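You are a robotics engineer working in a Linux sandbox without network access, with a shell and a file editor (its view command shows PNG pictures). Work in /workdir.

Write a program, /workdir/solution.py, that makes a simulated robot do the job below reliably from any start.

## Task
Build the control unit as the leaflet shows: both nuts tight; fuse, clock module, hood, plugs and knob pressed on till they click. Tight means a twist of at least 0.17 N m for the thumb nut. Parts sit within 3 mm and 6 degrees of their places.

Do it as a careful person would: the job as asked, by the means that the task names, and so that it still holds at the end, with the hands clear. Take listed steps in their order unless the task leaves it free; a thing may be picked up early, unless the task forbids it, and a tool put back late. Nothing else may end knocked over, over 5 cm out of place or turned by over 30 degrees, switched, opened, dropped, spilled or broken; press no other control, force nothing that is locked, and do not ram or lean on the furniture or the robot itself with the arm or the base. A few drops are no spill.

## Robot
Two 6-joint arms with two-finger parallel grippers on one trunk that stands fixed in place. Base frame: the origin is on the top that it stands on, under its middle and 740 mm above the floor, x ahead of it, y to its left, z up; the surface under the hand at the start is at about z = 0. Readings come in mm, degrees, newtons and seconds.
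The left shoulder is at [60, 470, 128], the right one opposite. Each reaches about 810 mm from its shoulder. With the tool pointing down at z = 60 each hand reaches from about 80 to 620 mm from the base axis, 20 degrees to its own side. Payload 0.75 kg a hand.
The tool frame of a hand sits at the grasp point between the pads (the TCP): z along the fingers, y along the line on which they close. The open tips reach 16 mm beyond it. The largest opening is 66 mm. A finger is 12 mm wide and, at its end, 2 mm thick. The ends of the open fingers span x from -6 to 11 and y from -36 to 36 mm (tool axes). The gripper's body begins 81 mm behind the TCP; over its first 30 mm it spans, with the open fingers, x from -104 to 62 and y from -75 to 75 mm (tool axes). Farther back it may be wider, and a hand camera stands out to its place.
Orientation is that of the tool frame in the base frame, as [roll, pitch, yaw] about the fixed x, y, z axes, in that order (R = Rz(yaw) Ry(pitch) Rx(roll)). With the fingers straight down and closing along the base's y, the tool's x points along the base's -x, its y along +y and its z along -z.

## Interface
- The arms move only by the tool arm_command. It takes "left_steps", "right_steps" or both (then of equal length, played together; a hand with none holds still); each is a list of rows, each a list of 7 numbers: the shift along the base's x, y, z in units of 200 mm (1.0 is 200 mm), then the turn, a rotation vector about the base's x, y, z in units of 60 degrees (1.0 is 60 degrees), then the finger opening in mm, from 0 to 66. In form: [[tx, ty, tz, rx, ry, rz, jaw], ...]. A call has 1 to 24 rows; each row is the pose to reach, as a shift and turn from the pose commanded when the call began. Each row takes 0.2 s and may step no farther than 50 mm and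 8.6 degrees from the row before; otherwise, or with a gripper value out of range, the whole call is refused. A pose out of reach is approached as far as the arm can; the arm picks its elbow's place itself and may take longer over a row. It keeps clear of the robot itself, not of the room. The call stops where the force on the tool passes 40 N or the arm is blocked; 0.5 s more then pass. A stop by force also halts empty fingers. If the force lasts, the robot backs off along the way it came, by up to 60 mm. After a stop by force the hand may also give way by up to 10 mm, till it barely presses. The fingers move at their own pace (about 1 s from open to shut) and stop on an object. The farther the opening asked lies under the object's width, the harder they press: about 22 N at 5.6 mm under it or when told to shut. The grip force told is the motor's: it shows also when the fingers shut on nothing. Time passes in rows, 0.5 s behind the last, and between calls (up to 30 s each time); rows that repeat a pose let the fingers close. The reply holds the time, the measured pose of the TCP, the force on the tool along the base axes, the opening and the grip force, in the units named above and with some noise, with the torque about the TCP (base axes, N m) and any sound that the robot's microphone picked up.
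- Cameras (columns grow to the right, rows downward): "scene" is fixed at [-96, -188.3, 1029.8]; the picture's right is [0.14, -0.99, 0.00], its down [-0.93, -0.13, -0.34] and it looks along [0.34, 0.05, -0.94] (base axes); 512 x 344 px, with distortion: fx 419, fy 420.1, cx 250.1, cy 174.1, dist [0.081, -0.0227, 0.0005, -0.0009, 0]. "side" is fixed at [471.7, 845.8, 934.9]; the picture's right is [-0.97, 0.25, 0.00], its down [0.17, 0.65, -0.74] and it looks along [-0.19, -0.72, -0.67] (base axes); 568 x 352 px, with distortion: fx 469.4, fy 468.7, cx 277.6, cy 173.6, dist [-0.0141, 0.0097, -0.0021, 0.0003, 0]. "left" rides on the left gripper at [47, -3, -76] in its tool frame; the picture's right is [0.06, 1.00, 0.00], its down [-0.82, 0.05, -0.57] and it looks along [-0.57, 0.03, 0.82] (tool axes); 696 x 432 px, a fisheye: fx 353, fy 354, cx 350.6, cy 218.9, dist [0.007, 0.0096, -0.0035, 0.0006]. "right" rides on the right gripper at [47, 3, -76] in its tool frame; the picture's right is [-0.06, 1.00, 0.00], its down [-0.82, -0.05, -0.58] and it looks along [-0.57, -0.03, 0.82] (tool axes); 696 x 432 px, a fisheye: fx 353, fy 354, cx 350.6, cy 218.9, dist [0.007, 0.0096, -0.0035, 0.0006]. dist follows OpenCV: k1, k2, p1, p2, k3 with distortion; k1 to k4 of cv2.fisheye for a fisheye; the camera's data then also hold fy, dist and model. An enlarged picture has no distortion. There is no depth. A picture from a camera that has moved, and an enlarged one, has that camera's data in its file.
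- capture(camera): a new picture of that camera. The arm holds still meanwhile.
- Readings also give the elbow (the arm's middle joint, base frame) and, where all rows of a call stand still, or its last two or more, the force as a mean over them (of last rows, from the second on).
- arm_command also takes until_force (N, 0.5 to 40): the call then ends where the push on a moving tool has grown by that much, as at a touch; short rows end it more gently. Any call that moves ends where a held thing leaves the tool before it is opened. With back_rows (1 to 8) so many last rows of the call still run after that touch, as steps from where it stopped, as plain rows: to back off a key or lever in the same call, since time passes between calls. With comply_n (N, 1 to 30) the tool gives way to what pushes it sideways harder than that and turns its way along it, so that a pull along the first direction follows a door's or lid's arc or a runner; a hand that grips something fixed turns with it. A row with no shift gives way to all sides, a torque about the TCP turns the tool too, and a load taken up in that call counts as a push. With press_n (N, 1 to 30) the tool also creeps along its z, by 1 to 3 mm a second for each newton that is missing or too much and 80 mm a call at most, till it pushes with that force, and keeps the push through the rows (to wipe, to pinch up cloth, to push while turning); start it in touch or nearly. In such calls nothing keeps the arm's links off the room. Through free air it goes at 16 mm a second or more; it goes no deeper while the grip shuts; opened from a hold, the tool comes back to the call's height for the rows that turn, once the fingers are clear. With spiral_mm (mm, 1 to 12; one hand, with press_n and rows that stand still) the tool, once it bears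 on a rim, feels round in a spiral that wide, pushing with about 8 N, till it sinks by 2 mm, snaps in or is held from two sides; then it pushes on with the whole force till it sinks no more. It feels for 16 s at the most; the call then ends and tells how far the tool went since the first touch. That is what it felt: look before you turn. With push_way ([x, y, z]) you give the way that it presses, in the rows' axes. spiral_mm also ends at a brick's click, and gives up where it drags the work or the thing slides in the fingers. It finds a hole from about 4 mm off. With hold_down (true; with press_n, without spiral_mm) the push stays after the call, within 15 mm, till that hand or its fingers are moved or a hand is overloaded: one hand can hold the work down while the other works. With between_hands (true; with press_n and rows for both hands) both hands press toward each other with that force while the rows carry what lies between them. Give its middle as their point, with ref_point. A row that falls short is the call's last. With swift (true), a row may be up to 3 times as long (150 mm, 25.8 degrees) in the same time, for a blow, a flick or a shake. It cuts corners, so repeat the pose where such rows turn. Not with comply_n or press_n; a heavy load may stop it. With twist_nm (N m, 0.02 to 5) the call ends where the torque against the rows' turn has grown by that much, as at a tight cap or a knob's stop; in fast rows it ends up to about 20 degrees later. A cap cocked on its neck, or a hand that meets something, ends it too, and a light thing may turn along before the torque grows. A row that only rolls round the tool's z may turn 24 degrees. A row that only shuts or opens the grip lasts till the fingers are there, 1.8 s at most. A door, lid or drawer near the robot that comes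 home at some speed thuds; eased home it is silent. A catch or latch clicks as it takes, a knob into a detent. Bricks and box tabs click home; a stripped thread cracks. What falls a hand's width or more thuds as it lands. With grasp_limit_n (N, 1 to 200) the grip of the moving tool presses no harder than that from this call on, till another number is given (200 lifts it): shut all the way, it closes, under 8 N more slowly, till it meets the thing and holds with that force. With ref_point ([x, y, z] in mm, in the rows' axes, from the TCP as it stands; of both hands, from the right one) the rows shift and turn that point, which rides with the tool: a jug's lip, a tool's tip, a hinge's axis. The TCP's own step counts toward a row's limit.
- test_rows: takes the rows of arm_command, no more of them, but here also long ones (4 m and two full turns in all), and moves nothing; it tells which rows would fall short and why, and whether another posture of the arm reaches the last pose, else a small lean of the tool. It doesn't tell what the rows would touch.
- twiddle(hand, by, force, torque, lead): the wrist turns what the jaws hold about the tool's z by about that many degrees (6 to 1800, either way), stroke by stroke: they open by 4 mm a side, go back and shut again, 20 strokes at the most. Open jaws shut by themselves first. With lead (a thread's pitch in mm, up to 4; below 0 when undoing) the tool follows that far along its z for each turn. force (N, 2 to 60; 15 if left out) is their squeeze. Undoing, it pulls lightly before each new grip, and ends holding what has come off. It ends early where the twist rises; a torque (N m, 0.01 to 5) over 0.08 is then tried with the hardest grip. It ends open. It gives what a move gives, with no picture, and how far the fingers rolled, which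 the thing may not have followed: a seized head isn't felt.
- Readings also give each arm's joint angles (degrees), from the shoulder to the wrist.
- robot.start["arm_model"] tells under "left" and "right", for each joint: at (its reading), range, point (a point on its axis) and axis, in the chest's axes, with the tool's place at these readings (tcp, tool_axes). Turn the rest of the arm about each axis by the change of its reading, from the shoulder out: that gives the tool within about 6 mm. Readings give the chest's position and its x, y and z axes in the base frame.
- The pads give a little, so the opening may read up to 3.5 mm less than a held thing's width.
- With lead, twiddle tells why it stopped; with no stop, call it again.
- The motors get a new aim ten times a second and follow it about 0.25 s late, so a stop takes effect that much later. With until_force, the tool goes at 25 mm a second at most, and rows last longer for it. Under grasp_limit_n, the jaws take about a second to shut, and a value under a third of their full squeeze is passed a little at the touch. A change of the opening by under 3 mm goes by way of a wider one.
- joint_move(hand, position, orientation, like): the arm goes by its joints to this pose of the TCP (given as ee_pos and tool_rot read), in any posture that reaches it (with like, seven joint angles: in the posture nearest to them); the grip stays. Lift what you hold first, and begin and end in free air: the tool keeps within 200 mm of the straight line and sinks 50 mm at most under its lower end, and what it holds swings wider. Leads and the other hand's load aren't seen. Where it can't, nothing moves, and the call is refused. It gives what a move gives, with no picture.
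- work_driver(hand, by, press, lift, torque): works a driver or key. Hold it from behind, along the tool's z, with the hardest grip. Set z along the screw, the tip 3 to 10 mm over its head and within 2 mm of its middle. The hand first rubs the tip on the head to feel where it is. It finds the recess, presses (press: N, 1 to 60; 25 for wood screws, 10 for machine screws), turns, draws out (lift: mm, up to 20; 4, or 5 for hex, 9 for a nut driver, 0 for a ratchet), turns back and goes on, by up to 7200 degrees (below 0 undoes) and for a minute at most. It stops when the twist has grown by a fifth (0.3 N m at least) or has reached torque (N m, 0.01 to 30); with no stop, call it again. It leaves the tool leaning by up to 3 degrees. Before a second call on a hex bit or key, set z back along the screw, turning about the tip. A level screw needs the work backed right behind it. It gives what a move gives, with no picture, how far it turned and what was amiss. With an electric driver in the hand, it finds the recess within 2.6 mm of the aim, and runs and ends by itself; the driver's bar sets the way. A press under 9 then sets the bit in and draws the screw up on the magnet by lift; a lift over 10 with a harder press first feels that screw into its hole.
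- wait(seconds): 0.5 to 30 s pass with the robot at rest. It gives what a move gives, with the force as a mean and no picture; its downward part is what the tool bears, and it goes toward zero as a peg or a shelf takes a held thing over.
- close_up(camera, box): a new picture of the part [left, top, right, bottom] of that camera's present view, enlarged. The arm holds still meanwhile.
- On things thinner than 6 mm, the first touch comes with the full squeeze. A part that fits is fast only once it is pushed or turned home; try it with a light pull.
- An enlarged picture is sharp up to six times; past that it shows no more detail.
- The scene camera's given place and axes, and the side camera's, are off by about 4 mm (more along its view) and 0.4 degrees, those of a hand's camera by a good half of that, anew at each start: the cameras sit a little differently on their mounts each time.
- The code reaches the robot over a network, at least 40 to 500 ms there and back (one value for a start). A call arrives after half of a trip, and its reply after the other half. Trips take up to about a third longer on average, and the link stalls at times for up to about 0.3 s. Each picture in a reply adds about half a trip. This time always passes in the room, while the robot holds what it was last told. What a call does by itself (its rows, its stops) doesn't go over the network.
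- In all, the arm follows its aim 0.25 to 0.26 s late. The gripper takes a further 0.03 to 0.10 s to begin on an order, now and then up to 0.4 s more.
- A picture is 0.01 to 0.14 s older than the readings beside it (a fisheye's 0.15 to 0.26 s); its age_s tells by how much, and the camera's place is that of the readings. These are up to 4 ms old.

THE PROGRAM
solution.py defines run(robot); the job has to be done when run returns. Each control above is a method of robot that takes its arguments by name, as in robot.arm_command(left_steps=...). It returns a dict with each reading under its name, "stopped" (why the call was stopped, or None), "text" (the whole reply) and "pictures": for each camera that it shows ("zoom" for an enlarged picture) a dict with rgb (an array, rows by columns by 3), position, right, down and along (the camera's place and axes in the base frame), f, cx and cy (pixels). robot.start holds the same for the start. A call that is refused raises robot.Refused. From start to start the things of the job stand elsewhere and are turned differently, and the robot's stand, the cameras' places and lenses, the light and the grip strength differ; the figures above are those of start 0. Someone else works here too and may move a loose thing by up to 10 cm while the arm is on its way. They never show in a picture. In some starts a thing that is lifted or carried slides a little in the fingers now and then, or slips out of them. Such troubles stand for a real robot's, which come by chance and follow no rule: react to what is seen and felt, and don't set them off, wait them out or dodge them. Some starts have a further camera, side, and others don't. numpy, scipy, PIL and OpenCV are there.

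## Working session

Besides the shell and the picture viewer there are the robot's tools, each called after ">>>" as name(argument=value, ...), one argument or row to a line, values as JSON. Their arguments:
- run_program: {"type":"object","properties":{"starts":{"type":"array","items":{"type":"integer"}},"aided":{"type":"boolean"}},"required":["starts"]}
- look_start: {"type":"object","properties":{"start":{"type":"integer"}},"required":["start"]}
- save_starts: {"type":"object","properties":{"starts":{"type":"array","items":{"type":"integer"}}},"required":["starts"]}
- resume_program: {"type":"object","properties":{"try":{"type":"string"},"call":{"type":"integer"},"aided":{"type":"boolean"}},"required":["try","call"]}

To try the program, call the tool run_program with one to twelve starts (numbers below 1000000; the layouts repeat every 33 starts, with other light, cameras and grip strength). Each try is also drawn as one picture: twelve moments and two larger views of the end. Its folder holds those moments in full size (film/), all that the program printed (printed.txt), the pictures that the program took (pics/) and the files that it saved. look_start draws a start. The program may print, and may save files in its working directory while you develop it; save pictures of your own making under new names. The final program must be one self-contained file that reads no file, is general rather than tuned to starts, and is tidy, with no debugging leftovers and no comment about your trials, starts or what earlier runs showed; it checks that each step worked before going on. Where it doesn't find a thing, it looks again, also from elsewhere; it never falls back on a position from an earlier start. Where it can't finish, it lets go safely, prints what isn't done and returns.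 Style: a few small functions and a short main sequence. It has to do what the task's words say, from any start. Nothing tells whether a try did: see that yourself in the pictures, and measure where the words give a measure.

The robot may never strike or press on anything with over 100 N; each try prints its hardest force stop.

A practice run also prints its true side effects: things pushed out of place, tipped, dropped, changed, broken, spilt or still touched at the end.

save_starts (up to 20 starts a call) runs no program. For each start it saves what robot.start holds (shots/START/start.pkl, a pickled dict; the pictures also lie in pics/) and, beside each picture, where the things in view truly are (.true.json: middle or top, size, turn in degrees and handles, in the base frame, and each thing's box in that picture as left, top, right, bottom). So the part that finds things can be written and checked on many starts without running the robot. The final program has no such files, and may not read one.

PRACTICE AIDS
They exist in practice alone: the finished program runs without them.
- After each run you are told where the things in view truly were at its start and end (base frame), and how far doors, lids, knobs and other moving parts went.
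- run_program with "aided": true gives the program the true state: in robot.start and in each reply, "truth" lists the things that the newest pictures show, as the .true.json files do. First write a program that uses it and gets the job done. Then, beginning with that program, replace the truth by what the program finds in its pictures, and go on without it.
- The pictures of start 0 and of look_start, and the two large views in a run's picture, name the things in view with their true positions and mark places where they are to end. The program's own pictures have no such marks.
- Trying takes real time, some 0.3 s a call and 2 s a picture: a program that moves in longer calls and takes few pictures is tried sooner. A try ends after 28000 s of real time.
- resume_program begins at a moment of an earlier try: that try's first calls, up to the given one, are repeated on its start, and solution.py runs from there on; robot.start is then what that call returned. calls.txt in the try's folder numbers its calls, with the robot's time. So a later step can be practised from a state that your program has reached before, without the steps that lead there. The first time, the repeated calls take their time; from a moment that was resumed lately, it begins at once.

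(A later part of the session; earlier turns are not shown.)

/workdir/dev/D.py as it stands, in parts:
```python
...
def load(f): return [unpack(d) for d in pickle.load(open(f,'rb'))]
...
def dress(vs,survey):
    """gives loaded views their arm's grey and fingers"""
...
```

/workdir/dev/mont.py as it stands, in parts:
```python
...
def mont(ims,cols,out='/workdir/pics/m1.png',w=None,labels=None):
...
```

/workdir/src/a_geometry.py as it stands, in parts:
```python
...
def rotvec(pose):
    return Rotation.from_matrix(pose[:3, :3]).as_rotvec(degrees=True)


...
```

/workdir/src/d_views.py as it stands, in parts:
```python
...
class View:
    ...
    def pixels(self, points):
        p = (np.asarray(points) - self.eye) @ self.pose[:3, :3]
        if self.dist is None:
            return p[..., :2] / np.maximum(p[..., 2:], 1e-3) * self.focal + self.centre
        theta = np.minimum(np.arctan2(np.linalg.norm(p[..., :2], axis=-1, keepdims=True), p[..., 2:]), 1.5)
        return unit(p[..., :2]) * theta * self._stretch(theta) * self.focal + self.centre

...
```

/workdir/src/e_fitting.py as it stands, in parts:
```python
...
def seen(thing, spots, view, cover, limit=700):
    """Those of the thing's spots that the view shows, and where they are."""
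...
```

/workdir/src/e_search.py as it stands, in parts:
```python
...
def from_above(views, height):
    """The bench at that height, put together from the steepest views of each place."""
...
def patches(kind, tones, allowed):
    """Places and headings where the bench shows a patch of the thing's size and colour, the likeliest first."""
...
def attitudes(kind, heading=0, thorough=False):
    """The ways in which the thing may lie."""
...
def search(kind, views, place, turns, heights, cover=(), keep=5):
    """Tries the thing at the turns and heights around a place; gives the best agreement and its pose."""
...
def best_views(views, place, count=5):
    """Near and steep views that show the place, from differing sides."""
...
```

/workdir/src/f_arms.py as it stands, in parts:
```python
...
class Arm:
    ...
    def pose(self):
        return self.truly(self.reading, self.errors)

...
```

```bash
cd /workdir; cat src/g_calibration.py src/h_survey.py src/i_planning.py src/j_bench.py src/k_handling.py
```

```text
# ---------------------------------------------------------------- calibration

# Joint offsets, the camera's shift and turn on its mount, the shoulder's shift.
ERROR_SPREAD = np.array([0.7, 0.4, 0.4, 3, 3, 3, 2.5, 2.5, 2.5, 0.25, 0.25, 0.25, 2, 2, 1.5])


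def features(view, mask):
    grey = cv2.cvtColor(view.rgb, cv2.COLOR_RGB2GRAY)
    keys, marks = cv2.SIFT_create(contrastThreshold=0.02, enable_precise_upscale=True).detectAndCompute(grey, mask)
    small = [i for i, key in enumerate(keys) if key.size < 12]
    return view.rays([keys[i].pt for i in small]), unit(np.sqrt(marks[small]))


def matches(first, second):
    likeness = first[1] @ second[1].T
    best, top = likeness.argmax(1), np.partition(likeness, -2, axis=1)[:, -2:]
    sure = (1 - top[:, 1] < 0.5 * (1 - top[:, 0])) & (likeness.argmax(0)[best] == np.arange(len(best)))
    return first[0][sure], second[0][best[sure]]


def clear_mask(views):
    """The pixels that the black fingers leave free."""
    brightest = np.max([view.rgb.max(2) for view in views], axis=0)
    free = cv2.GaussianBlur(brightest, (0, 0), 1.5) > 0.5 * np.median(brightest[:120])
    return cv2.erode(free.astype(np.uint8), np.ones((7, 7)))


def calibrate(arms, views):
    """Finds the joints' offsets and the cameras' mounts at which the rays to the same features meet."""
    masks = {arm: clear_mask([view for view in views if view.arm is arm]) for arm in arms}
    found = [features(view, masks[view.arm]) for view in views]
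    pairs = [(i, j, *matches(found[i], found[j])) for i, j in itertools.combinations(range(len(views)), 2)]
    pairs = [pair for pair in pairs if len(pair[2]) >= 8]

    def cameras(errors):
        return [view.arm.camera(view.reading, errors.reshape(len(arms), -1)[arms.index(view.arm)]) for view in views]

    def misses(errors):
        poses = cameras(errors)
        a = np.vstack([rays @ poses[i][:3, :3].T for i, _, rays, _ in pairs])
        b = np.vstack([rays @ poses[j][:3, :3].T for _, j, _, rays in pairs])
        t = np.repeat([poses[i][:3, 3] - poses[j][:3, 3] for i, j, _, _ in pairs], [len(p[2]) for p in pairs], axis=0)
        across = np.cross(a, t)
        return 353 * (across * b).sum(1) / np.sqrt((across ** 2).sum(1) + (np.cross(b, t) ** 2).sum(1))

    spread = np.tile(ERROR_SPREAD, len(arms))
    errors = np.zeros(len(spread))
    for round_ in range(16):
        scale, miss = max(0.3, 25 * 0.67 ** round_), misses(errors)
        if round_ % 3 == 0:
            slope = np.array([(misses(errors + 1e-3 * d) - miss) / 1e-3 for d in np.eye(len(errors))]).T
        weight = 1 / (1 + (miss / scale) ** 2) ** 2 / (2 * scale) ** 2
        errors -= np.linalg.solve(slope.T @ (slope * weight[:, None]) + np.diag(spread ** -2.0),
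                                  slope.T @ (weight * miss) + errors / spread ** 2)
    if np.mean(abs(miss) < 1) < 0.3:
        raise Trouble('the pictures do not agree on where the arms are')
    for arm, own in zip(arms, errors.reshape(len(arms), -1)):
        arm.errors = own
    for view, pose in zip(views, cameras(errors)):
        view.pose, view.mask = pose, masks[view.arm]
    print('calibration', errors.round(2).reshape(len(arms), -1), (abs(miss) < 0.6).sum(), len(miss))  #DBG


# ---------------------------------------------------------------- survey

PARKED = {'left': (300, 380, 230, -20, 0, 0), 'right': (300, -380, 230, 20, 0, 0)}
SURVEY = {
    'left': [(310, 220, 240, 80, 35, -20), (320, 110, 260, 50, 35, -10), (220, 60, 250, 0, 30, -20), (340, 110, 240, -50, 5, 10),
             (310, 180, 260, -90, 25, 10), (380, 50, 260, 170, 35, 0), (280, 20, 250, 165, 25, 10), (250, 200, 210, -150, 25, 0),
             (380, 280, 220, -60, 10, 0)],
    'right': [(320, -330, 250, 60, 20, 0), (350, -370, 250, 150, 35, 0), (240, -270, 260, -170, 35, 0), (290, -50, 260, -170, 35, -10),
              (300, -50, 230, -40, 30, -10), (240, -300, 240, 20, 30, 10), (180, -280, 260, 10, 20, -15), (300, -460, 260, -140, 35, 10),
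              (400, -380, 240, -120, 30, 10)],
}


def park(arm):
    arm.swing(tool_pose(PARKED[arm.side][:3], *PARKED[arm.side][3:]))


def survey(arms):
    """Pictures of the whole bench from both hands."""
    views = []
    for arm in arms:
        park(arm)
    for arm in arms:
        for station in SURVEY[arm.side]:
            arm.swing(tool_pose(station[:3], *station[3:]), jaw=66)
            arm.call('wait', seconds=0.5)
            views.append(arm.snapshot())
        park(arm)
    return views


# ---------------------------------------------------------------- planning a move

# Where a part may be pinched: the point, the direction of closing (none for any diameter) and the width.
GRIPS = {
    'supply board': [((-32, 3, 10), X, 23.7), ((-32, 3, 10), Y, 21.8)],
    'logic board': [((38, 6, 9.5), X, 15.8), ((38, 6, 9.5), Y, 18.4)],
    'display board': [((-15, 1.6, 12), Y, 37.9)],
    'hood': [((0, 0, 64), Y, 58)],
    'spacer': [((0, 0, 14), None, 14), ((0, 0, 11), Z, 22)],
    'nut': [((0, 0, 10), None, 23.8)],
    'knob': [((0, 0, 9), None, 21.7), ((0, 0, 8), Z, 16)],
    'fuse': [((0, 0, 15), X, 18.7), ((0, 0, 15), Y, 4.8)],
    'clock module': [((0, 0, 14), Y, 13.5), ((0, 0, 14), X, 23.4)],
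    'green plug': [((0, 0, 19.5), Y, 12.6), ((0, 0, 19.5), X, 23.6)],
    'orange plug': [((0, 0, 19.5), Y, 12.6), ((0, 0, 19.5), X, 18.5)],
}
PAD = np.array([3.4, 0, 10.5])  # in the tool's axes; the pad reaches 5 mm farther to the tip and to each side
TILTS = (0, 12, 25, 35, 45, 55, 70, 90, 110, 125, 135, 145, 160, 180)
STEEPEST, TRAVEL_HEIGHT = 57, 120


@dataclass
class Grasp:
    """The tool's pose in the axes of the thing that it holds."""
    arm: Arm
    pose: np.ndarray
    width: float
    opening: float
    cost: float


class Relief:
    """How high things stand on the bench, mm by mm."""
    CORNER, SIZE = np.array([-300, -900]), (1200, 1600)

    def __init__(self, things, floor):
        self.heights = np.full(self.SIZE, floor, np.float32)
        self.heights[:, abs(np.arange(self.SIZE[1]) + self.CORNER[1]) > SIDE_LIMIT] = 999
        for corner, tops in [thing.relief for thing in things]:
            i, j = corner - self.CORNER
            part = self.heights[i:i + tops.shape[0], j:j + tops.shape[1]]
            np.maximum(part, tops, out=part)
        self.widened = [cv2.dilate(self.heights, np.ones((size, size))) for size in (1, 3, 5, 7)]

    def cells(self, points):
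        return tuple(np.clip(np.rint(points[:, :2] - self.CORNER), 0, np.array(self.SIZE) - 1).astype(int).T)

    def clears(self, points, spare):
        """Whether the points can come straight down to where they are, with so many mm to spare on all sides."""
        return (points[:, 2] - self.widened[max(spare, 0)][self.cells(points)]).min() > min(spare, 0)


def spins(kind):
    """The turns after which a part looks the same."""
    ends = [np.eye(4), shift(0, 0, 22) @ turn(Y * 180)] if kind == 'spacer' else [np.eye(4)]
    step = 15 if kind in ROUND else 360 if SHAPES[kind].radius > 30 else 180
    return np.array([turn(Z * spin) @ end for spin in range(0, 360, step) for end in ends])


def lean(tools):
    """How awkwardly the tool leans."""
    tilt = angle(tools[..., :3, 2], -Z)
    return np.where(tilt < STEEPEST, tilt / 15 + 12 * abs(tools[..., 2, 1]), np.inf)


def strain(arm, tools, start):
    """A cost for running the joints near their ends, and far from the angles at the start."""
    q = arm.angles(tools)
    margin = np.minimum(reach_margin(arm, q), reach_margin(arm, arm.angles(raised(tools, 40))))
    return np.where(margin > 3, 12 / np.maximum(margin, 3) + abs(q - start).max(-1) / 150, np.inf)


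@functools.cache
def pinches(kind):
    """Poses of the tool, in the part's axes, that pinch it, and the widths."""
    tilts = [tilt for tilt in range(-179, 181) if abs(tilt) in TILTS[:3 if SHAPES[kind].radius > 30 else None]]
    found = []
    for point, closing, width in GRIPS[kind]:
        across = [turn(Z * spin)[:3, 1] for spin in range(0, 360, 15)] if closing is None else [closing, -closing]
        for way, tilt in itertools.product(across, tilts):
            found.append((shift(*point) @ align(Y, way) @ turn(Y * tilt) @ DOWN @ shift(*-PAD), width))
    return tuple(map(np.array, zip(*found)))


def grasps(thing, arms, relief, spare):
    """The ways to pick the thing up with so much room to spare, the handiest first."""
    poses, widths = pinches(thing.kind)
    up, floor, found = thing.pose[2, :3], thing.corners[:, 2].min(), []
    tools = thing.pose @ turn(Z * np.degrees(np.arctan2(up[1], up[0])) * (thing.kind in ROUND)) @ poses
    costs = lean(tools) + np.array([strain(arm, tools, arm.wanted) for arm in arms])
    for i in np.flatnonzero((costs.min(0) < np.inf) & (abs(tools[:, 2, 1]) < 0.6)):
        for margin, extra in itertools.product((12, 7), (0, 2, 4)):
            opening = min(widths[i] + margin, 66)
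            points = apply(tools[i], hand_points(opening, widths[i]))
            lift = max(floor + 0.6 - points[:, 2].min(), 0) + extra
            if lift * abs(tools[i, 2, :3]).max() < 4.5 and relief.clears(points + Z * lift, spare):
                pose = inverse(thing.pose) @ raised(tools[i], lift)
                found += [Grasp(arm, pose, widths[i], opening, cost + extra / 3 + 9 / margin)
                          for arm, cost in zip(arms, costs[:, i]) if cost < np.inf]
                break
    return sorted(found, key=lambda grasp: grasp.cost)


def moves(thing, options, relief, spare):
    """The grasps and poses to leave the thing at that the hand has room for, the cheapest first.

    Each option is a grasp with a stack of poses and their costs.
    """
    rated = []
    for grasp, poses, costs in options:
        tools = poses @ grasp.pose
        costs = costs + grasp.cost + 1.5 * lean(tools) + strain(grasp.arm, tools, grasp.arm.angles(thing.pose @ grasp.pose))
        rated += [(cost, grasp, pose) for cost, pose in zip(costs, poses) if cost < np.inf]
    for _, grasp, pose in sorted(rated, key=lambda option: option[0])[:3000]:
        if relief.clears(apply(pose @ grasp.pose, hand_points(grasp.width + 6, grasp.width)), spare):
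            yield grasp, pose


def mountings(thing, ways, goal):
    """A nut has to be held along its axis, to be turned."""
    poses = goal @ spins(thing.kind)
    return [(grasp, poses, 0) for grasp in ways if thing.kind != 'nut' or grasp.pose[2, 2] < -0.999]


def turns_left(kind, up):
    """How many quarter turns a part that rests with this direction up still needs."""
    tilt = angle(up, Z)
    return round((abs(tilt - 90) if kind == 'fuse' else min(tilt, 180 - tilt) if kind == 'spacer' else tilt) / 90)


def settings_down(thing, ways, spots):
    """Ways to lay the thing on a free spot, the more upright the better."""
    for grasp in ways:
        side = np.cross(grasp.pose[:3, 1], Z)
        ups = [Y, -Y] if thing.kind == 'fuse' else [Z] if thing.shape.radius > 30 else [Z, -Z, side, -side]
        for up in ups if abs(grasp.pose[2, 1]) < 0.5 else [-grasp.pose[:3, 2]]:
            if angle(up, -grasp.pose[:3, 2]) < STEEPEST:
                rest = align(up, Z) @ shift(*-thing.shape.centre)
                poses = turn(np.arange(0, 360, 30)[:, None] * Z) @ raised(rest, -thing.at(rest).corners[:, 2].min())
                yield from ((grasp, shift(*spot) @ poses, 20 * turns_left(thing.kind, up) + i / 3) for i, spot in enumerate(spots))


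# ---------------------------------------------------------------- the bench

class Bench:
    """The arms and what is known of the things. The unit is the base with all that has been put on it."""

    def __init__(self, robot):
        self.arms = [Arm(robot, side) for side in ('left', 'right')]
        stands = [disc('any', *arm.shoulder[:2], *size) for arm in self.arms for size in [(236, 0, 25), (150, 0, 200)]]
        self.furniture = [Thing(Solid([block]), np.eye(4)) for block in [*stands, disc('any', 0, 0, 112, 0, 400)]]
        self.loose, self.unit = [], []
        self.floor, self.busy = 0, None

    @property
    def things(self):
        return self.loose + self.furniture + self.unit

    def relief(self, but=None):
        return Relief([thing for thing in self.things if thing is not but], self.floor)

    def free_spots(self, thing, relief, count=5):
        """Open places that both arms reach, apart from each other."""
        grid = np.stack(np.meshgrid(np.arange(100, 420, 10), np.arange(-200, 120, 10), [self.floor]), -1).reshape(-1, 3)
        clear = cv2.distanceTransform(np.uint8(relief.heights < self.floor + 1), cv2.DIST_L2, 5)[relief.cells(grid)] - thing.shape.radius
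        reach = np.max([np.linalg.norm(grid - arm.shoulder, axis=1) for arm in self.arms], axis=0)
        worth = np.where(clear > 8, np.minimum(clear, 45) - np.maximum(reach - 500, 0) / 4, -np.inf)
        spots = []
        while len(spots) < count and worth.max() > -np.inf:
            spots.append(grid[worth.argmax()])
            worth[np.linalg.norm(grid - spots[-1], axis=1) < 50] = -np.inf
        return spots

    def mounting(self, thing, goal, relief, spare):
        return next(moves(thing, mountings(thing, grasps(thing, self.arms, relief, spare), goal), relief, min(spare, 1)), None)

    def plan(self, thing, goal):
        """A grasp, the pose to take the thing to, and whether that is the goal or only a spot to grasp it anew."""
        relief, left = self.relief(thing), turns_left(thing.kind, thing.pose[2, :3])
        for spare in (2, 0, -3):
            move = self.mounting(thing, goal, relief, spare)
            if move:
                return *move, True
            options = settings_down(thing, grasps(thing, self.arms, relief, spare)[:60], self.free_spots(thing, relief))
            for grasp, pose in itertools.islice(moves(thing, options, relief, 3), 12):
                after = turns_left(thing.kind, pose[2, :3])
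                if after < left or after == left > 0 and np.linalg.norm(thing.at(pose).centre - thing.centre) > 30 or (
                        self.mounting(thing.at(pose), goal, relief, 2)):
                    return grasp, pose, False
        raise Trouble(f'there is no way to grasp the {thing.kind}')

    def perch(self, arm, tool, held=None):
        """The pose above the given one from which the hand, and what it holds, can swing over everything."""
        outward = np.cross(Z, unit((tool[:3, 3] - arm.shoulder) * [1, 1, 0]))
        corners = np.vstack([hand(66, 66).corners] + ([held.corners] if held else []))
        poses = [nudged(tool, np.r_[0, 0, 0, tilt * outward]) for tilt in (0, 10, -10, 20, -20, 30)]
        poses = np.array([raised(pose, max(TRAVEL_HEIGHT - apply(pose, corners)[:, 2].min(), 0)) for pose in poses])
        return poses[np.argmax(np.minimum(reach_margin(arm, arm.angles(poses)), 2))]

    def lift(self, arm, held=None):
        perch = self.perch(arm, arm.pose, held)
        if strides(arm.pose, perch, STRIDE) > 0.2:
            arm.slide(perch)

    def go(self, arm, pose, jaw=None, held=None):
        """Up, across and down to the pose. What is held is given in the tool's axes."""
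        if self.busy not in (arm, None):
            self.lift(self.busy)
            park(self.busy)
        self.busy = arm
        self.lift(arm, held)
        perch = self.perch(arm, pose, held)
        arm.swing(perch, jaw)
        if not np.allclose(perch, pose):
            arm.slide(pose)

    def look(self, arm, points, count=2, tool=None, jaw=None):
        """Enlarged pictures of the points from several sides, with the hand turned about as the given tool."""
        middle, views = (points.min(0) + points.max(0)) / 2, []
        height = max(TRAVEL_HEIGHT + 18, points[:, 2].max() + 0.5 * np.ptp(points, axis=0).max())
        wanted = arm.wanted if tool is None else arm.angles(tool)
        for offset in [(-10, 45), (-10, -45), (-70, 0), (10, 0)][:count]:
            poses = np.array([tool_pose([*middle[:2], height], heading, pitch) @ shift(-offset[0], offset[1], 0)
                              for heading in range(0, 360, 15) for pitch in (0, -12, 12)])
            q = arm.angles(poses)
            pose = poses[np.argmin(lean(poses) + np.maximum(8 - reach_margin(arm, q), 0) + abs(q - wanted).max(1) / 40)]
            self.go(arm, pose, jaw)
            views.append(arm.close_up(points, 1.2 + 25 / np.ptp(points, axis=0).max()))
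        return views


# ---------------------------------------------------------------- picking up and setting down

def pick(bench, thing, grasp):
    """Takes the thing; gives it in the tool's axes."""
    arm = grasp.arm
    bench.go(arm, raised(thing.pose @ grasp.pose, 35), grasp.opening)
    view = arm.close_up(thing.corners, 1.5)
    others = [other for other in bench.things if other is not thing]
    seen_now, = fit([thing], [view], 4, others, (3, 3, 0.3, 0.5, 0.5, 3 * (thing.kind not in ROUND) + 0.01))
    log('hover', gap(thing.pose, seen_now.pose), agreement(seen_now, [view], others), pic=(view, [seen_now]))  #DBG
    tool = seen_now.pose @ grasp.pose
    arm.slide(raised(tool, 13), speed=60)
    arm.slide(tool, speed=30)
    arm.grip(0)
    log('shut', gap(tool, arm.pose), arm.read('opening'), grasp.width)  #DBG
    if abs(arm.read('opening') - grasp.width + 1) > 3:
        raise Trouble(f'the fingers missed the {thing.kind}')
    held = thing.at(shift(*(inverse(arm.pose) @ tool)[:3, 3] * [1, 0, 1]) @ inverse(grasp.pose))
    bench.loose.remove(thing)
    arm.take_bearings()
    arm.slide(raised(arm.pose, 20), speed=50)
    return held


def in_hand(arm, held, view):
    """Where the held thing really sits in the fingers."""
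    tool = view.fingers.pose
    thing, = fit([held.at(tool @ held.pose)], [view], 4, spread=(2, 0.7, 1.5, 2, 6, 2), axes=tool)
    log('in hand', gap(held.pose, inverse(tool) @ thing.pose), agreement(thing, [view]), arm.read('opening'))  #DBG
    return held.at(inverse(tool) @ thing.pose)


def set_down(bench, arm, held, pose, width):
    tool = pose @ inverse(held.pose)
    bench.go(arm, raised(tool, 25), held=held)
    view = arm.close_up(apply(arm.pose, held.corners))
    held = in_hand(arm, held, view)
    log('set down', pic=(view, [held.at(arm.pose @ held.pose)]))  #DBG
    tool = pose @ inverse(held.pose)
    arm.slide(raised(tool, 6), speed=50)
    arm.push(raised(tool, -1.5), speed=20)
    log('down', gap(tool, arm.pose))  #DBG
    arm.grip(width + 10)
    arm.take_bearings()
    arm.slide(raised(arm.pose, 25), speed=50)
    bench.loose.append(held.at(pose))
    return bench.loose[-1]
```

```bash
cd /workdir; cat dev/S.py dev/D.py dev/ed.py dev/mont.py dev/t_find.py dev/t_true.py dev/t_survey.py dev/sol_steps1.py
```

```text
"""loads all source pieces into one namespace"""
import glob,os
os.environ.setdefault('OPENBLAS_NUM_THREADS','1')
for _f in sorted(glob.glob('/workdir/src/[a-z]_*.py')):
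    exec(compile(open(_f).read(),_f,'exec'),globals())
np.set_printoptions(precision=2,suppress=True,linewidth=200)
cv2.setNumThreads(1)
_pics=[0]
def log(*a,pic=None):
    import D
    if pic is not None:
        _pics[0]+=1; D.save_ov(pic[0],pic[1],'p%03d_%s'%(_pics[0],str(a[0]).replace(' ','_'))); a=a+('[p%d]'%_pics[0],)
    with open('log.txt','a') as f: print(*[('%.2f'%x if isinstance(x,(float,np.floating)) else x.round(1) if isinstance(x,np.ndarray) else x) for x in a],file=f)
def jlog(a):
    import pickle
    if hasattr(a,'dbg') and 'runs' in os.getcwd():
        with open('jlog.pkl','ab') as f: pickle.dump((a.side,a.reply['clock'],a.shoulder,*a.dbg,a.wanted,a.ways,joints(a.shoulder,a.reading),a.read('contact_force')),f)
"""dev helpers"""
import pickle,json,glob,time
from S import *
def pack(v,**kw):
    d={k:x for k,x in v.__dict__.items() if k in('pose','focal','centre','dist','reading','jaw','mask')}
    d['png']=cv2.imencode('.png',v.rgb)[1]; d['side']=v.arm.side if hasattr(v,'arm') else None; d.update(kw); return d
def unpack(d):
    v=View.__new__(View); v.__dict__.update(d); v.rgb=cv2.imdecode(d['png'],1); v.blurred={}; return v
def load(f): return [unpack(d) for d in pickle.load(open(f,'rb'))]
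def dump(vs,f): pickle.dump(vs,open(f,'wb'))
def truth_of(start):
    th={}
    for f in sorted(glob.glob(f'/workdir/shots/{start%33}/pics/*.true.json')):
        for t in json.load(open(f))['things']: th[(t['name'],tuple(t['centre']))]=t
    return list(th.values())
import os
def start_no(): return int(os.getcwd().split('start')[-1].split('_')[0])
def quick_arms(robot):
    arms=[Arm(robot,s) for s in ('left','right')]
    for a,e in zip(arms,pickle.load(open(f'/workdir/data/errors{start_no()}.pkl','rb'))): a.errors=e
    sv=load(f'/workdir/data/survey{start_no()}.pkl'); dress(sv,sv)
    for a in arms: a.grey=[v.arm.grey for v in sv if v.side==a.side][0]
    return arms

class FakeArm: pass
def dress(vs,survey):
    """gives loaded views their arm's grey and fingers"""
    G=np.stack(np.meshgrid(np.arange(450,50,-8.),np.arange(300,-500,-8.),[0],indexing='ij'),-1).reshape(-1,3)
    arms={}
    for side in ('left','right'):
        a=arms[side]=FakeArm(); a.side=side; px=[]
        for v in survey:
            if v.side!=side: continue
            uv=v.pixels(G[v.shows(G)&(unit(v.pose[:3,3]-G)[...,2]>0.62)]).astype(int); uv=uv[v.mask[uv[:,1],uv[:,0]]>0]; px.append(v.rgb[uv[:,1],uv[:,0]])
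        a.grey=np.median(np.vstack(px),axis=0)
    for v in vs:
        v.arm=arms[v.side]; s=1 if v.side=='right' else -1
        M=shift(47,2.8*s,-75.8); M[:3,:3]=Rotation.from_matrix(np.array([[-.06*s,1,0],[-.82,-.05*s,-.575],[-.57,-.035*s,.82]]).T).as_matrix()
        v.fingers=Thing(Solid(hand(v.jaw+5,v.jaw-5).blocks[4:]),v.pose@inverse(M))
    return vs
def kind_of(t):
    n=t['name']
    if 'plug' in n: return 'green plug' if t['size'][0]>22 else 'orange plug'
    return {'control unit base':'base','control unit hood':'hood','thumb nut':'nut','control knob':'knob','blade fuse':'fuse'}.get(n,n)
def overlay(v,items,gain=1.0):
    im=(np.clip(v.rgb/v.arm.grey*0.5*gain,0,1)**0.75*255).astype(np.uint8)[...,::-1].copy()
    for t in items:
        sp,P=seen(t,t.shape.edges,v,items,5000)
        for p in v.pixels(P): cv2.circle(im,(int(p[0]*16),int(p[1]*16)),16,(255,0,255),-1,cv2.LINE_AA,4)
    return im
def true_things(s):
    return [Thing(SHAPES[k],T,k) for k,q,T,t in pickle.load(open(f'/workdir/data/true{s}.pkl','rb'))]
def save_ov(v,items,name): cv2.imwrite(name+'.jpg',overlay(v,items))
class FakeRobot:
    def __init__(s,n): s.start=pickle.load(open(f'/workdir/shots/{n}/start.pkl','rb'))
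def quick_bench(robot,n=None):
    n=start_no() if n is None else n
    B=Bench(robot); sv=load(f'/workdir/data/survey{n}.pkl'); dress(sv,sv)
    for a,e in zip(B.arms,pickle.load(open(f'/workdir/data/errors{n}.pkl','rb'))):
        a.errors=e; a.grey=[v.arm.grey for v in sv if v.side==a.side][0]
    W=true_things(n); B.unit=[t for t in W if t.kind=='base']; B.loose=[t for t in W if t.kind!='base']; B.floor=B.unit[0].pose[2,3]; B.views=sv
    return B
def sub(f,a,b,c=1):
    s=open(f).read(); assert a in s,(f,a); open(f,'w').write(s.replace(a,b) if c==0 else s.replace(a,b,c))
def between(f,a,b,new):
    s=open(f).read(); i=s.index(a); j=s.index(b,i) if b else len(s); open(f,'w').write(s[:i]+new+s[j:])
import sys,cv2,numpy as np
def mont(ims,cols,out='/workdir/pics/m1.png',w=None,labels=None):
    ims=[cv2.imread(i) if isinstance(i,str) else i for i in ims]
    if w: ims=[cv2.resize(i,(w,int(round(w*i.shape[0]/i.shape[1]))),interpolation=cv2.INTER_AREA if i.shape[1]>w else cv2.INTER_CUBIC) for i in ims]
    H=max(i.shape[0] for i in ims);W=max(i.shape[1] for i in ims)
    ims=[np.pad(i,((0,H-i.shape[0]),(0,W-i.shape[1]),(0,0))) for i in ims]
    if labels:
        for i,l in zip(ims,labels): cv2.putText(i,str(l),(4,16),0,0.5,(0,0,0),3); cv2.putText(i,str(l),(4,16),0,0.5,(0,255,255),1)
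    while len(ims)%cols: ims.append(np.zeros_like(ims[0]))
    cv2.imwrite(out,np.vstack([np.hstack(ims[i:i+cols]) for i in range(0,len(ims),cols)]))
if __name__=='__main__':
    cols=int(sys.argv[1]); w=int(sys.argv[2]); fs=sys.argv[3:]
    mont(fs,cols,w=w,labels=[f.split('/')[-1][:-4] for f in fs])
import sys; sys.path[:0]=['/workdir/dev']
from D import *
from mont import mont
def footprint(shape,pose,margin):
    m=np.zeros(MAP.shape[:2],np.uint8); P=(apply(pose,shape.corners)[:,:2]-MAP[0,0,:2])/MAP_STEP
    cv2.fillConvexPoly(m,cv2.convexHull(np.int32(P[:,::-1])),1); return m>0
res={}
for s in map(int,sys.argv[2:]):
    sv=load(f'/workdir/data/survey{s}.pkl'); dress(sv,sv); t0=time.time(); tr=truth_of(s)
    maps={14:from_above(sv,14),77:from_above(sv,70)}; allowed=np.ones(MAP.shape[:2],bool); allowed&=~((MAP[...,0]>525)&(MAP[...,1]<100)&(MAP[...,1]>-320)); found=[]; txt=[]
    for kind in sys.argv[1].split(','):
        sh=SHAPES[kind]; n={'spacer':4,'nut':2}.get(kind,1); out=[]
        for place,hd in patches(kind,maps[77 if kind=='hood' else 14],allowed)[:n+(2 if sh.radius<30 else 1)]:
            vs=best_views(sv,place+Z*15,5)
            if len(vs)<2: continue
            q,T=search(kind,vs,place,attitudes(kind,hd),np.arange(0,17,3.) if sh.radius<30 or 'board' in kind else [0.],keep=3)
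            c=apply(T,sh.centre); m=[t for t in tr if kind_of(t)==kind]
            if m:
                t=min(m,key=lambda t:np.linalg.norm(c-t['centre'])); d=np.linalg.norm(c-t['centre']); tilt=angle(T[:3,2],Z)
                if kind=='spacer': tilt=min(tilt,180-tilt)
                dy=wrap(np.degrees(np.arctan2(T[1,0],T[0,0]))-t['yaw']) if sh.radius>30 else 0
                out.append((q,T,('%.2f'%q if abs(tilt-t['tilt'])<10 and abs(dy)<5 else 'WRONG%.2f(t%d/%d,y%d)'%(q,tilt,t['tilt'],dy)) if d<11 else 'x%.2f'%q))
            else: out.append((q,T,'%.2f'%q+str(c.round().astype(int))))
        txt.append(kind+' '+' '.join(o[2] for o in out))
        for q,T,_ in sorted(out,key=lambda o:-o[0])[:n]:
            found.append((kind,T))
            if kind not in('tray','foam','rack'): allowed&=~footprint(sh,T,0)
    print(s,'%.0fs'%(time.time()-t0),' | '.join(txt),flush=True); dump(found,f'/workdir/data/found{s}.pkl')
import sys; sys.path[:0]=['/workdir/dev']
from D import *
ALL=(0,1,2,3,4,5,6,7,9,10,11,14,16,17)
def true_poses(s,sv):
    tr=truth_of(s); A=[];B=[]
    for t in tr:
        kind=kind_of(t); sh=SHAPES[kind]; c=np.array(t['centre'])
        if t['tilt']>9 or sh.radius<30 or kind=='base': continue
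        vs=best_views(sv,c); T=fit(sh,fit(sh,shift(*c)@turn(Z*t['yaw'])@shift(*-sh.centre),vs,12),vs,4)
        A.append(np.r_[apply(T,sh.centre)-c]); B.append(wrap(np.degrees(np.arctan2(T[1,0],T[0,0]))-t['yaw']))
    off=np.median(A,0); out=[]
    for t in tr:
        kind=kind_of(t); sh=SHAPES[kind]; c=np.array(t['centre'])+off; vs=best_views(sv,c); best=[]
        for az in ([0] if t['tilt']<3 or t['tilt']>175 else range(0,360,30)):
          for yaw in ([t['yaw']] if t['tilt']<60 or kind in ROUND else [t['yaw'],t['yaw']+90]):
            T=shift(*c)@turn(Z*yaw)@turn(t['tilt']*np.array([np.cos(np.radians(az)),np.sin(np.radians(az)),0]))@shift(*-sh.centre)
            if t['tilt']>60 and kind not in ROUND and az%90: continue
            T=fit(sh,fit(sh,T,vs,6,spread=(4,4,2,1,1,2)),vs,2,spread=(2,2,2,4,4,4)); best.append((agreement(sh,T,vs),T))
        out.append((kind,*max(best,key=lambda b:b[0]),t))
    return out
if __name__=='__main__':
    for s in map(int,sys.argv[1:]):
        sv=load(f'/workdir/data/survey{s}.pkl'); dress(sv,sv); o=true_poses(s,sv); dump(o,f'/workdir/data/true{s}.pkl'); print(s,' '.join('%s%.2f'%(k[:2],q) for k,q,_,_ in o),flush=True)
import sys,pickle; sys.path[:0]=['/workdir/dev']
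from S import *
class Rb: start=pickle.load(open('/workdir/shots/0/start.pkl','rb'))
arms={s:Arm(Rb,s) for s in ('left','right')}
rng=np.random.default_rng(0)
G=np.stack(np.meshgrid(np.arange(50,570,15),np.arange(300,-600,-15),[8],indexing='ij'),-1).reshape(-1,3).astype(float)
G=G[~((G[:,0]>490)&(G[:,1]<90)&(G[:,1]>-300))&(np.hypot(G[:,0]-60,G[:,1]+470)>120)]
W=np.where(G[:,1]>-270,1,0.45)
mask=np.ones((432,696),np.uint8); cv2.fillPoly(mask,[np.array([[325,155],[375,155],[696,330],[696,432],[0,432],[0,330]])],0)
BODY=np.array(list(itertools.product((-104,-20,62),(-75,0,75),(-81,-150))))
def cover(s,T):
    a=arms[s]; v=View(a.lens,a.camera(T,a.errors)); uv=v.pixels(G); ok=(uv>12).all(-1)&(uv<[684,420]).all(-1)
    u=np.clip(uv.astype(int),0,[695,431]); ok&=mask[u[...,1],u[...,0]]>0
    d=v.pose[:3,3]-G; return ok*np.clip((unit(d)[...,2]-np.cos(np.radians(48)))/0.15,0,1)*np.clip(380/np.linalg.norm(d,axis=1),0,1)
C={s:[] for s in arms}
for s in arms:
    while len(C[s])<2500:
        p=((rng.integers(12,48)*10,rng.integers(-55,40)*10,rng.integers(19,27)*10),rng.integers(-18,18)*10,rng.integers(0,8)*5,rng.integers(-2,3)*10)
        T=tool_pose(*p); B=apply(T,BODY)
        if reach_margin(arms[s],T)<12 or np.hypot(B[:,0],B[:,1]).min()<90 or abs(joints(arms[s].shoulder,T)[5])>130 or np.hypot(*(T[:2,3]-arms[s].shoulder[:2]))<220: continue
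        C[s].append((p,cover(s,T),joints(arms[s].shoulder,T),T))
sel=[(s,i) for s in arms for i in range(9)]
M={s:np.array([c[1] for c in C[s]]) for s in arms}
def val(c): return (W*(1-np.exp(-c/1.6))).sum(-1)
for it in range(6):
    for k,(s,i) in enumerate(sel):
        rest=sum(M[t][j] for kk,(t,j) in enumerate(sel) if kk!=k)
        own=np.array([C[t][j][2] for kk,(t,j) in enumerate(sel) if kk!=k and t==s]); Q=np.array([c[2] for c in C[s]])
        div=sum(np.log(np.var(own[:,j])*8/9+(Q[:,j]-own[:,j].mean())**2*8/81+1) for j in (3,4,5))
        sel[k]=(s,int(np.argmax(val(rest+M[s])+6*div)))
cnt=sum(M[s][i] for s,i in sel); print('cover pct',np.percentile(cnt[W==1],[0,1,5,25,50]),np.percentile(cnt[W<1],[0,1,5,25,50]))
for s in arms:
    L=[C[s][i] for t,i in sel if t==s]; home=tool_pose((300,400 if s=='left' else -400,230),0)
    D=np.array([[max(np.linalg.norm(gap(a,b)[:3])/46,np.abs(joints(arms[s].shoulder,a)-joints(arms[s].shoulder,b))[3:].max()/8) for b in [l[3] for l in L]+[home]] for a in [l[3] for l in L]+[home]])
    best=min(itertools.permutations(range(9)),key=lambda o:D[9,o[0]]+sum(D[a,b] for a,b in zip(o,o[1:]))+D[o[-1],9])
    print(s,[tuple(int(v) for v in (*L[i][0][0],*L[i][0][1:])) for i in best]); print(np.array([L[i][2] for i in best]).round(0))
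import sys,os; sys.path.insert(0,'/workdir/dev')
from D import *
STEPS_=[('supply board',(0,0,15),57,0),('fuse',(8,3,17.4),7,1),('spacer',(-62,3,16.6),55.4,0),('spacer',(62,3,16.6),55.4,0),('logic board',(0,0,38.6),33.4,0),('clock module',(4,3,41.4),6.8,1),('spacer',(-62,3,40.2),31.8,0),('spacer',(62,3,40.2),31.8,0),('display board',(0,0,62.2),9.8,0),('nut',(-62,3,63.8),8.2,2),('nut',(62,3,63.8),8.2,2),('hood',(0,0,6.6),88,1),('green plug',(-15,14,71.8),12.2,1),('orange plug',(19,14,71.8),12.2,1),('knob',(19,-11,84.2),10,1)]
def extra(A): return [l for l in A.reply['text'].split('\n') if not l.startswith(('clock:','left_','right_','chest','left joints','right joints'))]
def run(robot):
    B=quick_bench(robot)
    for A in B.arms: park(A)
    for kind,p,depth,mode in STEPS_:
        t=min([t for t in B.loose if t.kind==kind],key=lambda t:np.linalg.norm(t.centre-B.unit[0].centre)); log('=====',kind,B.arms[1].reply['clock'])
        while True:
            goal=B.unit[0].pose@shift(*p); g,pose,final=B.plan(t,goal); A=g.arm
            vs=B.look(A,t.corners,2,t.pose@g.pose,g.opening); t2,=fit(fit([t],vs,8),vs,3); log('look',A.side,gap(t.pose,t2.pose),agreement(t2,vs),pic=(vs[1],[t2])); B.loose.remove(t); t=t2; B.loose.append(t)
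            g,pose,final=B.plan(t,goal); A=g.arm; held=pick(B,t,g)
            if final: break
            t=set_down(B,A,held,pose,g.width)
        rel=inverse(B.unit[0].pose)@pose; tool=pose@g.pose
        B.go(A,shift(*(turn(Z*0)@tool)[:3,1]*(70 if held.shape.radius>30 else 40)*[1,1,0])@B.perch(A,raised(tool,depth+14),held),held=held)
        v0=A.close_up(B.unit[-1].corners if B.unit[-1].shape.radius>30 else B.unit[0].corners); h0=held.at(A.pose@held.pose)
        A.slide(raised(tool,depth+14),speed=100)
        hc=apply(A.pose,held.corners); v=A.close_up(np.vstack([hc,held.at(pose).corners]),1.5); held=in_hand(A,held,v); h=held.at(A.pose@held.pose)
        v0.fingers=Thing(v0.fingers.shape,v0.fingers.pose)
        u=fit(B.unit,[v0,v],4,[h,h0],(3,3,1,.3,.3,3)); log('unit',gap(B.unit[0].pose,u[0].pose),pic=(v,[h,*u])); B.unit=u
        pose=u[0].pose@rel; tool=pose@inverse(held.pose)
        for z in(7,2.5): A.slide(raised(tool,depth+z),speed=30); log('near',gap(raised(tool,depth+z),A.pose))
        rep=lambda tag:log(tag,gap(tool,A.pose),A.read('contact_force'),A.read('opening'),extra(A))
        if mode==2:
            A.push(raised(tool,depth-4),speed=20); rep('on')
            for k in range(4):
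                A.call('twiddle',hand=A.side,by=1800,force=15,torque=0.2,lead=1.0); rep('tw'); log(A.reply['clock'],A.read('torque'))
                if 'ris' in str(extra(A)) or 'torque' in str(extra(A)) or 'tight' in str(extra(A)): break
            A.ways=np.zeros(6); A.jaw=36; A.take_bearings()
        else:
            for z in([depth-6,depth/2-3,-3] if depth>20 else [depth-4,-3])+([-6,-9,-12] if mode else []):
                A.push(raised(tool,z),speed=30); rep('in %.0f'%z)
                if 'heard' in A.reply['text']: break
            A.push(raised(tool,0),speed=40); A.grip(g.width+8); A.take_bearings()
        A.slide(raised(A.pose,25),speed=60); 
        vs=B.look(A,held.at(pose).corners if held.shape.radius>30 else apply(pose,held.shape.corners*2.5),2); placed=held.at(pose)
        B.unit=fit(B.unit+[placed],vs,4,(),(3,3,1,.3,.3,3)); placed=B.unit.pop(); q,=fit(fit([placed],vs,8,B.unit),vs,3,B.unit)
        log('placed',gap(rel,inverse(B.unit[0].pose)@q.pose),agreement(q,vs,B.unit),pic=(vs[0],[q,*B.unit])); B.unit.append(placed)
```

```bash
cd /workdir; cat > dev/t_map.py <<'EOF'
import sys; sys.path[:0]=['/workdir/dev']
from D import *
from mont import mont
ims=[]
for s in map(int,sys.argv[2:]):
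    sv=load(f'/workdir/data/survey{s}.pkl'); dress(sv,sv)
    m=from_above(sv,float(sys.argv[1]))
    ims.append(np.ascontiguousarray((np.clip(m*0.5,0,1)**0.75*255).astype(np.uint8)[::-1,::-1,::-1]))
mont(ims,2,w=840,labels=sys.argv[2:])
EOF
python3 dev/t_map.py 12 0 4 5 7
```

```text
(no output)
```

View /workdir/pics/m1.png

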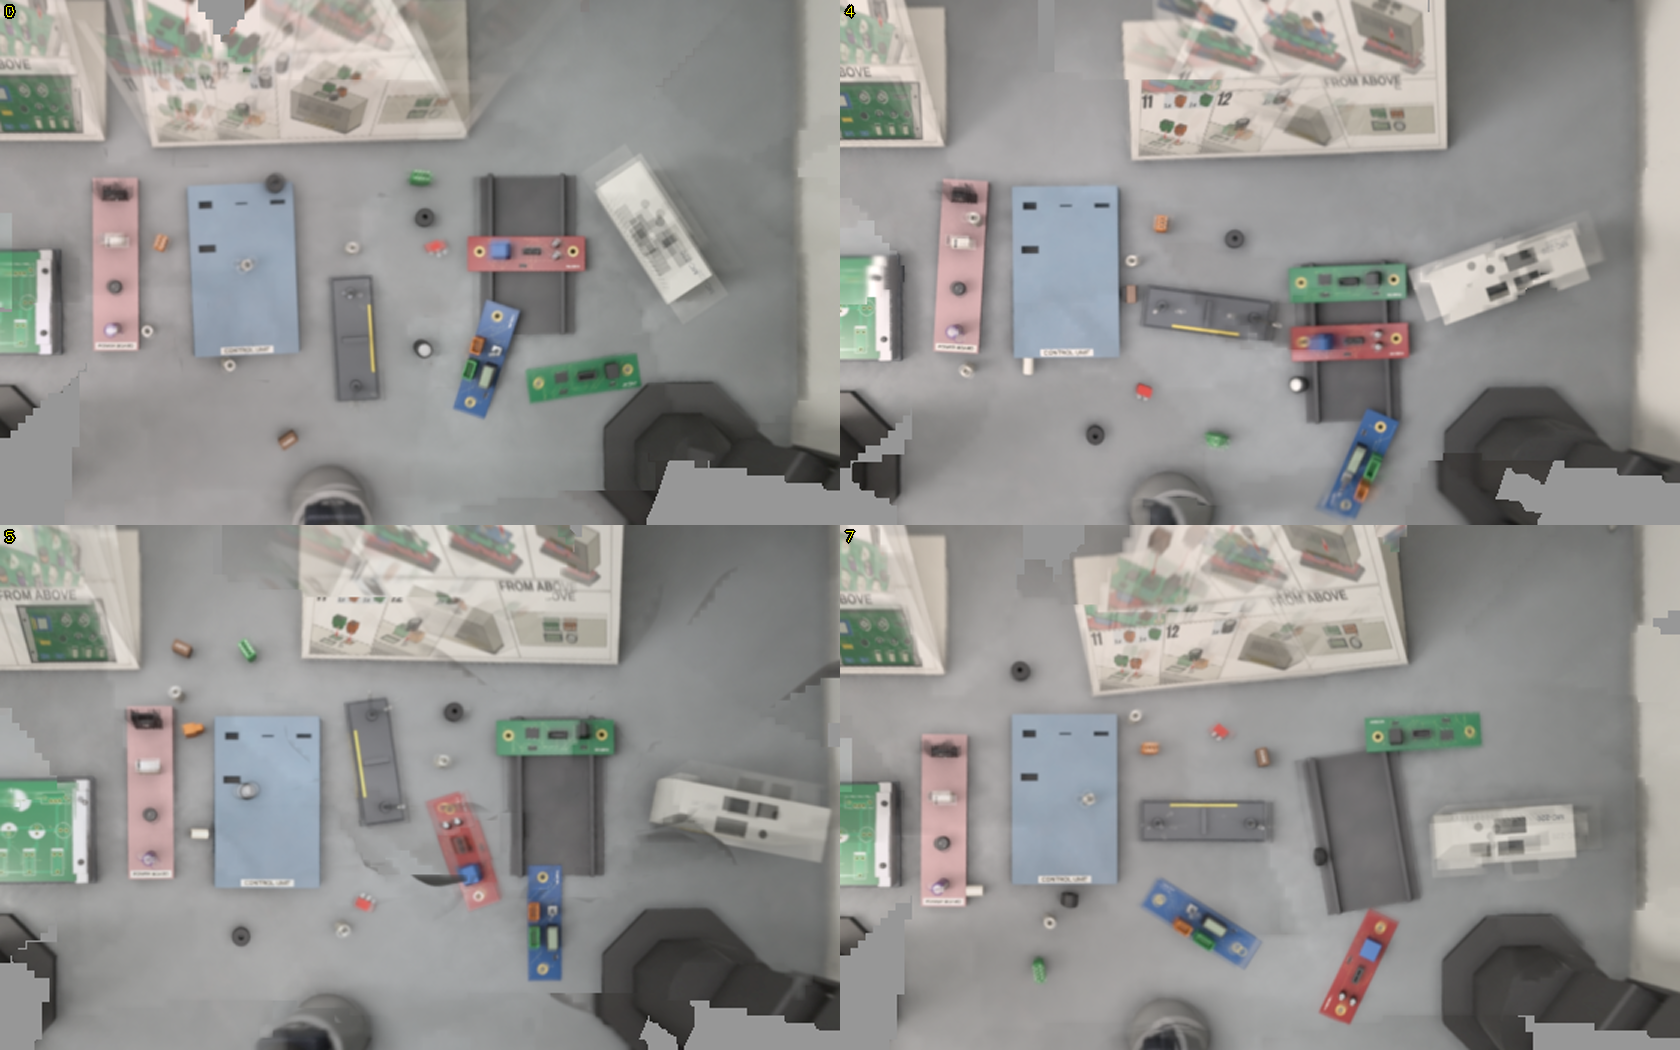

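View /workdir/start0/pics/000_scene.png

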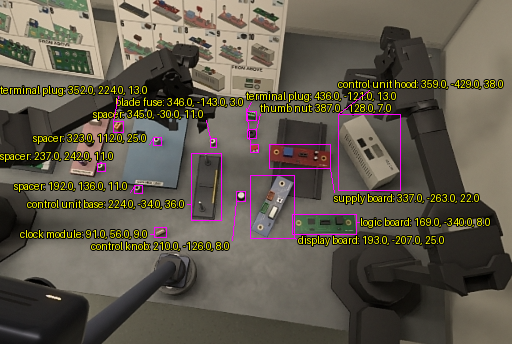

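```bash
cd /workdir; cat > dev/t_furn.py <<'EOF'
import sys; sys.path[:0]=['/workdir/dev']
from D import *
from mont import mont
s=int(sys.argv[1]); sv=load(f'/workdir/data/survey{s}.pkl'); dress(sv,sv)
m=from_above(sv,12); ims=[]
allowed=(MAP[...,0]<470)&(np.hypot(MAP[...,0]-60,abs(MAP[...,1])-470)>130)&(MAP[...,1]<330)
for kind in ('tray','foam','rack'):
    place,hd=patches(kind,m,allowed)[0]; vs=best_views(sv,place+Z*12,6)
    q,t=search(kind,vs,place,attitudes(kind,hd),[0.],keep=2); t,=fit([t],vs,3); print(kind,q,t.pose[:3,3],rotvec(t.pose))
    for v in vs[-3:]:
        px=v.pixels(t.corners); lo=np.maximum(px.min(0)-15,0).astype(int); hi=(px.max(0)+15).astype(int)
        k=3; im=cv2.resize((np.clip(v.rgb/v.arm.grey*0.5,0,1)**0.75*255).astype(np.uint8)[...,::-1],None,fx=k,fy=k,interpolation=cv2.INTER_CUBIC)
        sp,P=seen(t,t.shape.edges,v,[],5000)
        for p in (v.pixels(P)+0.5)*k-0.5: cv2.circle(im,(int(p[0]*16),int(p[1]*16)),16,(255,0,255),-1,cv2.LINE_AA,4)
        ims.append(im[lo[1]*k:hi[1]*k,lo[0]*k:hi[0]*k][:640,:660])
mont(ims,3)
EOF
python3 dev/t_furn.py 5
```

```text
tray 0.4095596489102367 [309.64  82.71   0.58] [  0.05  -0.04 179.97]
foam 0.36434714351404146 [321.36 238.77   0.57] [1.56 0.34 0.54]
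rack 0.2518248267814363 [ 315.03 -302.     -0.54] [-0.15  0.01  0.51]
```

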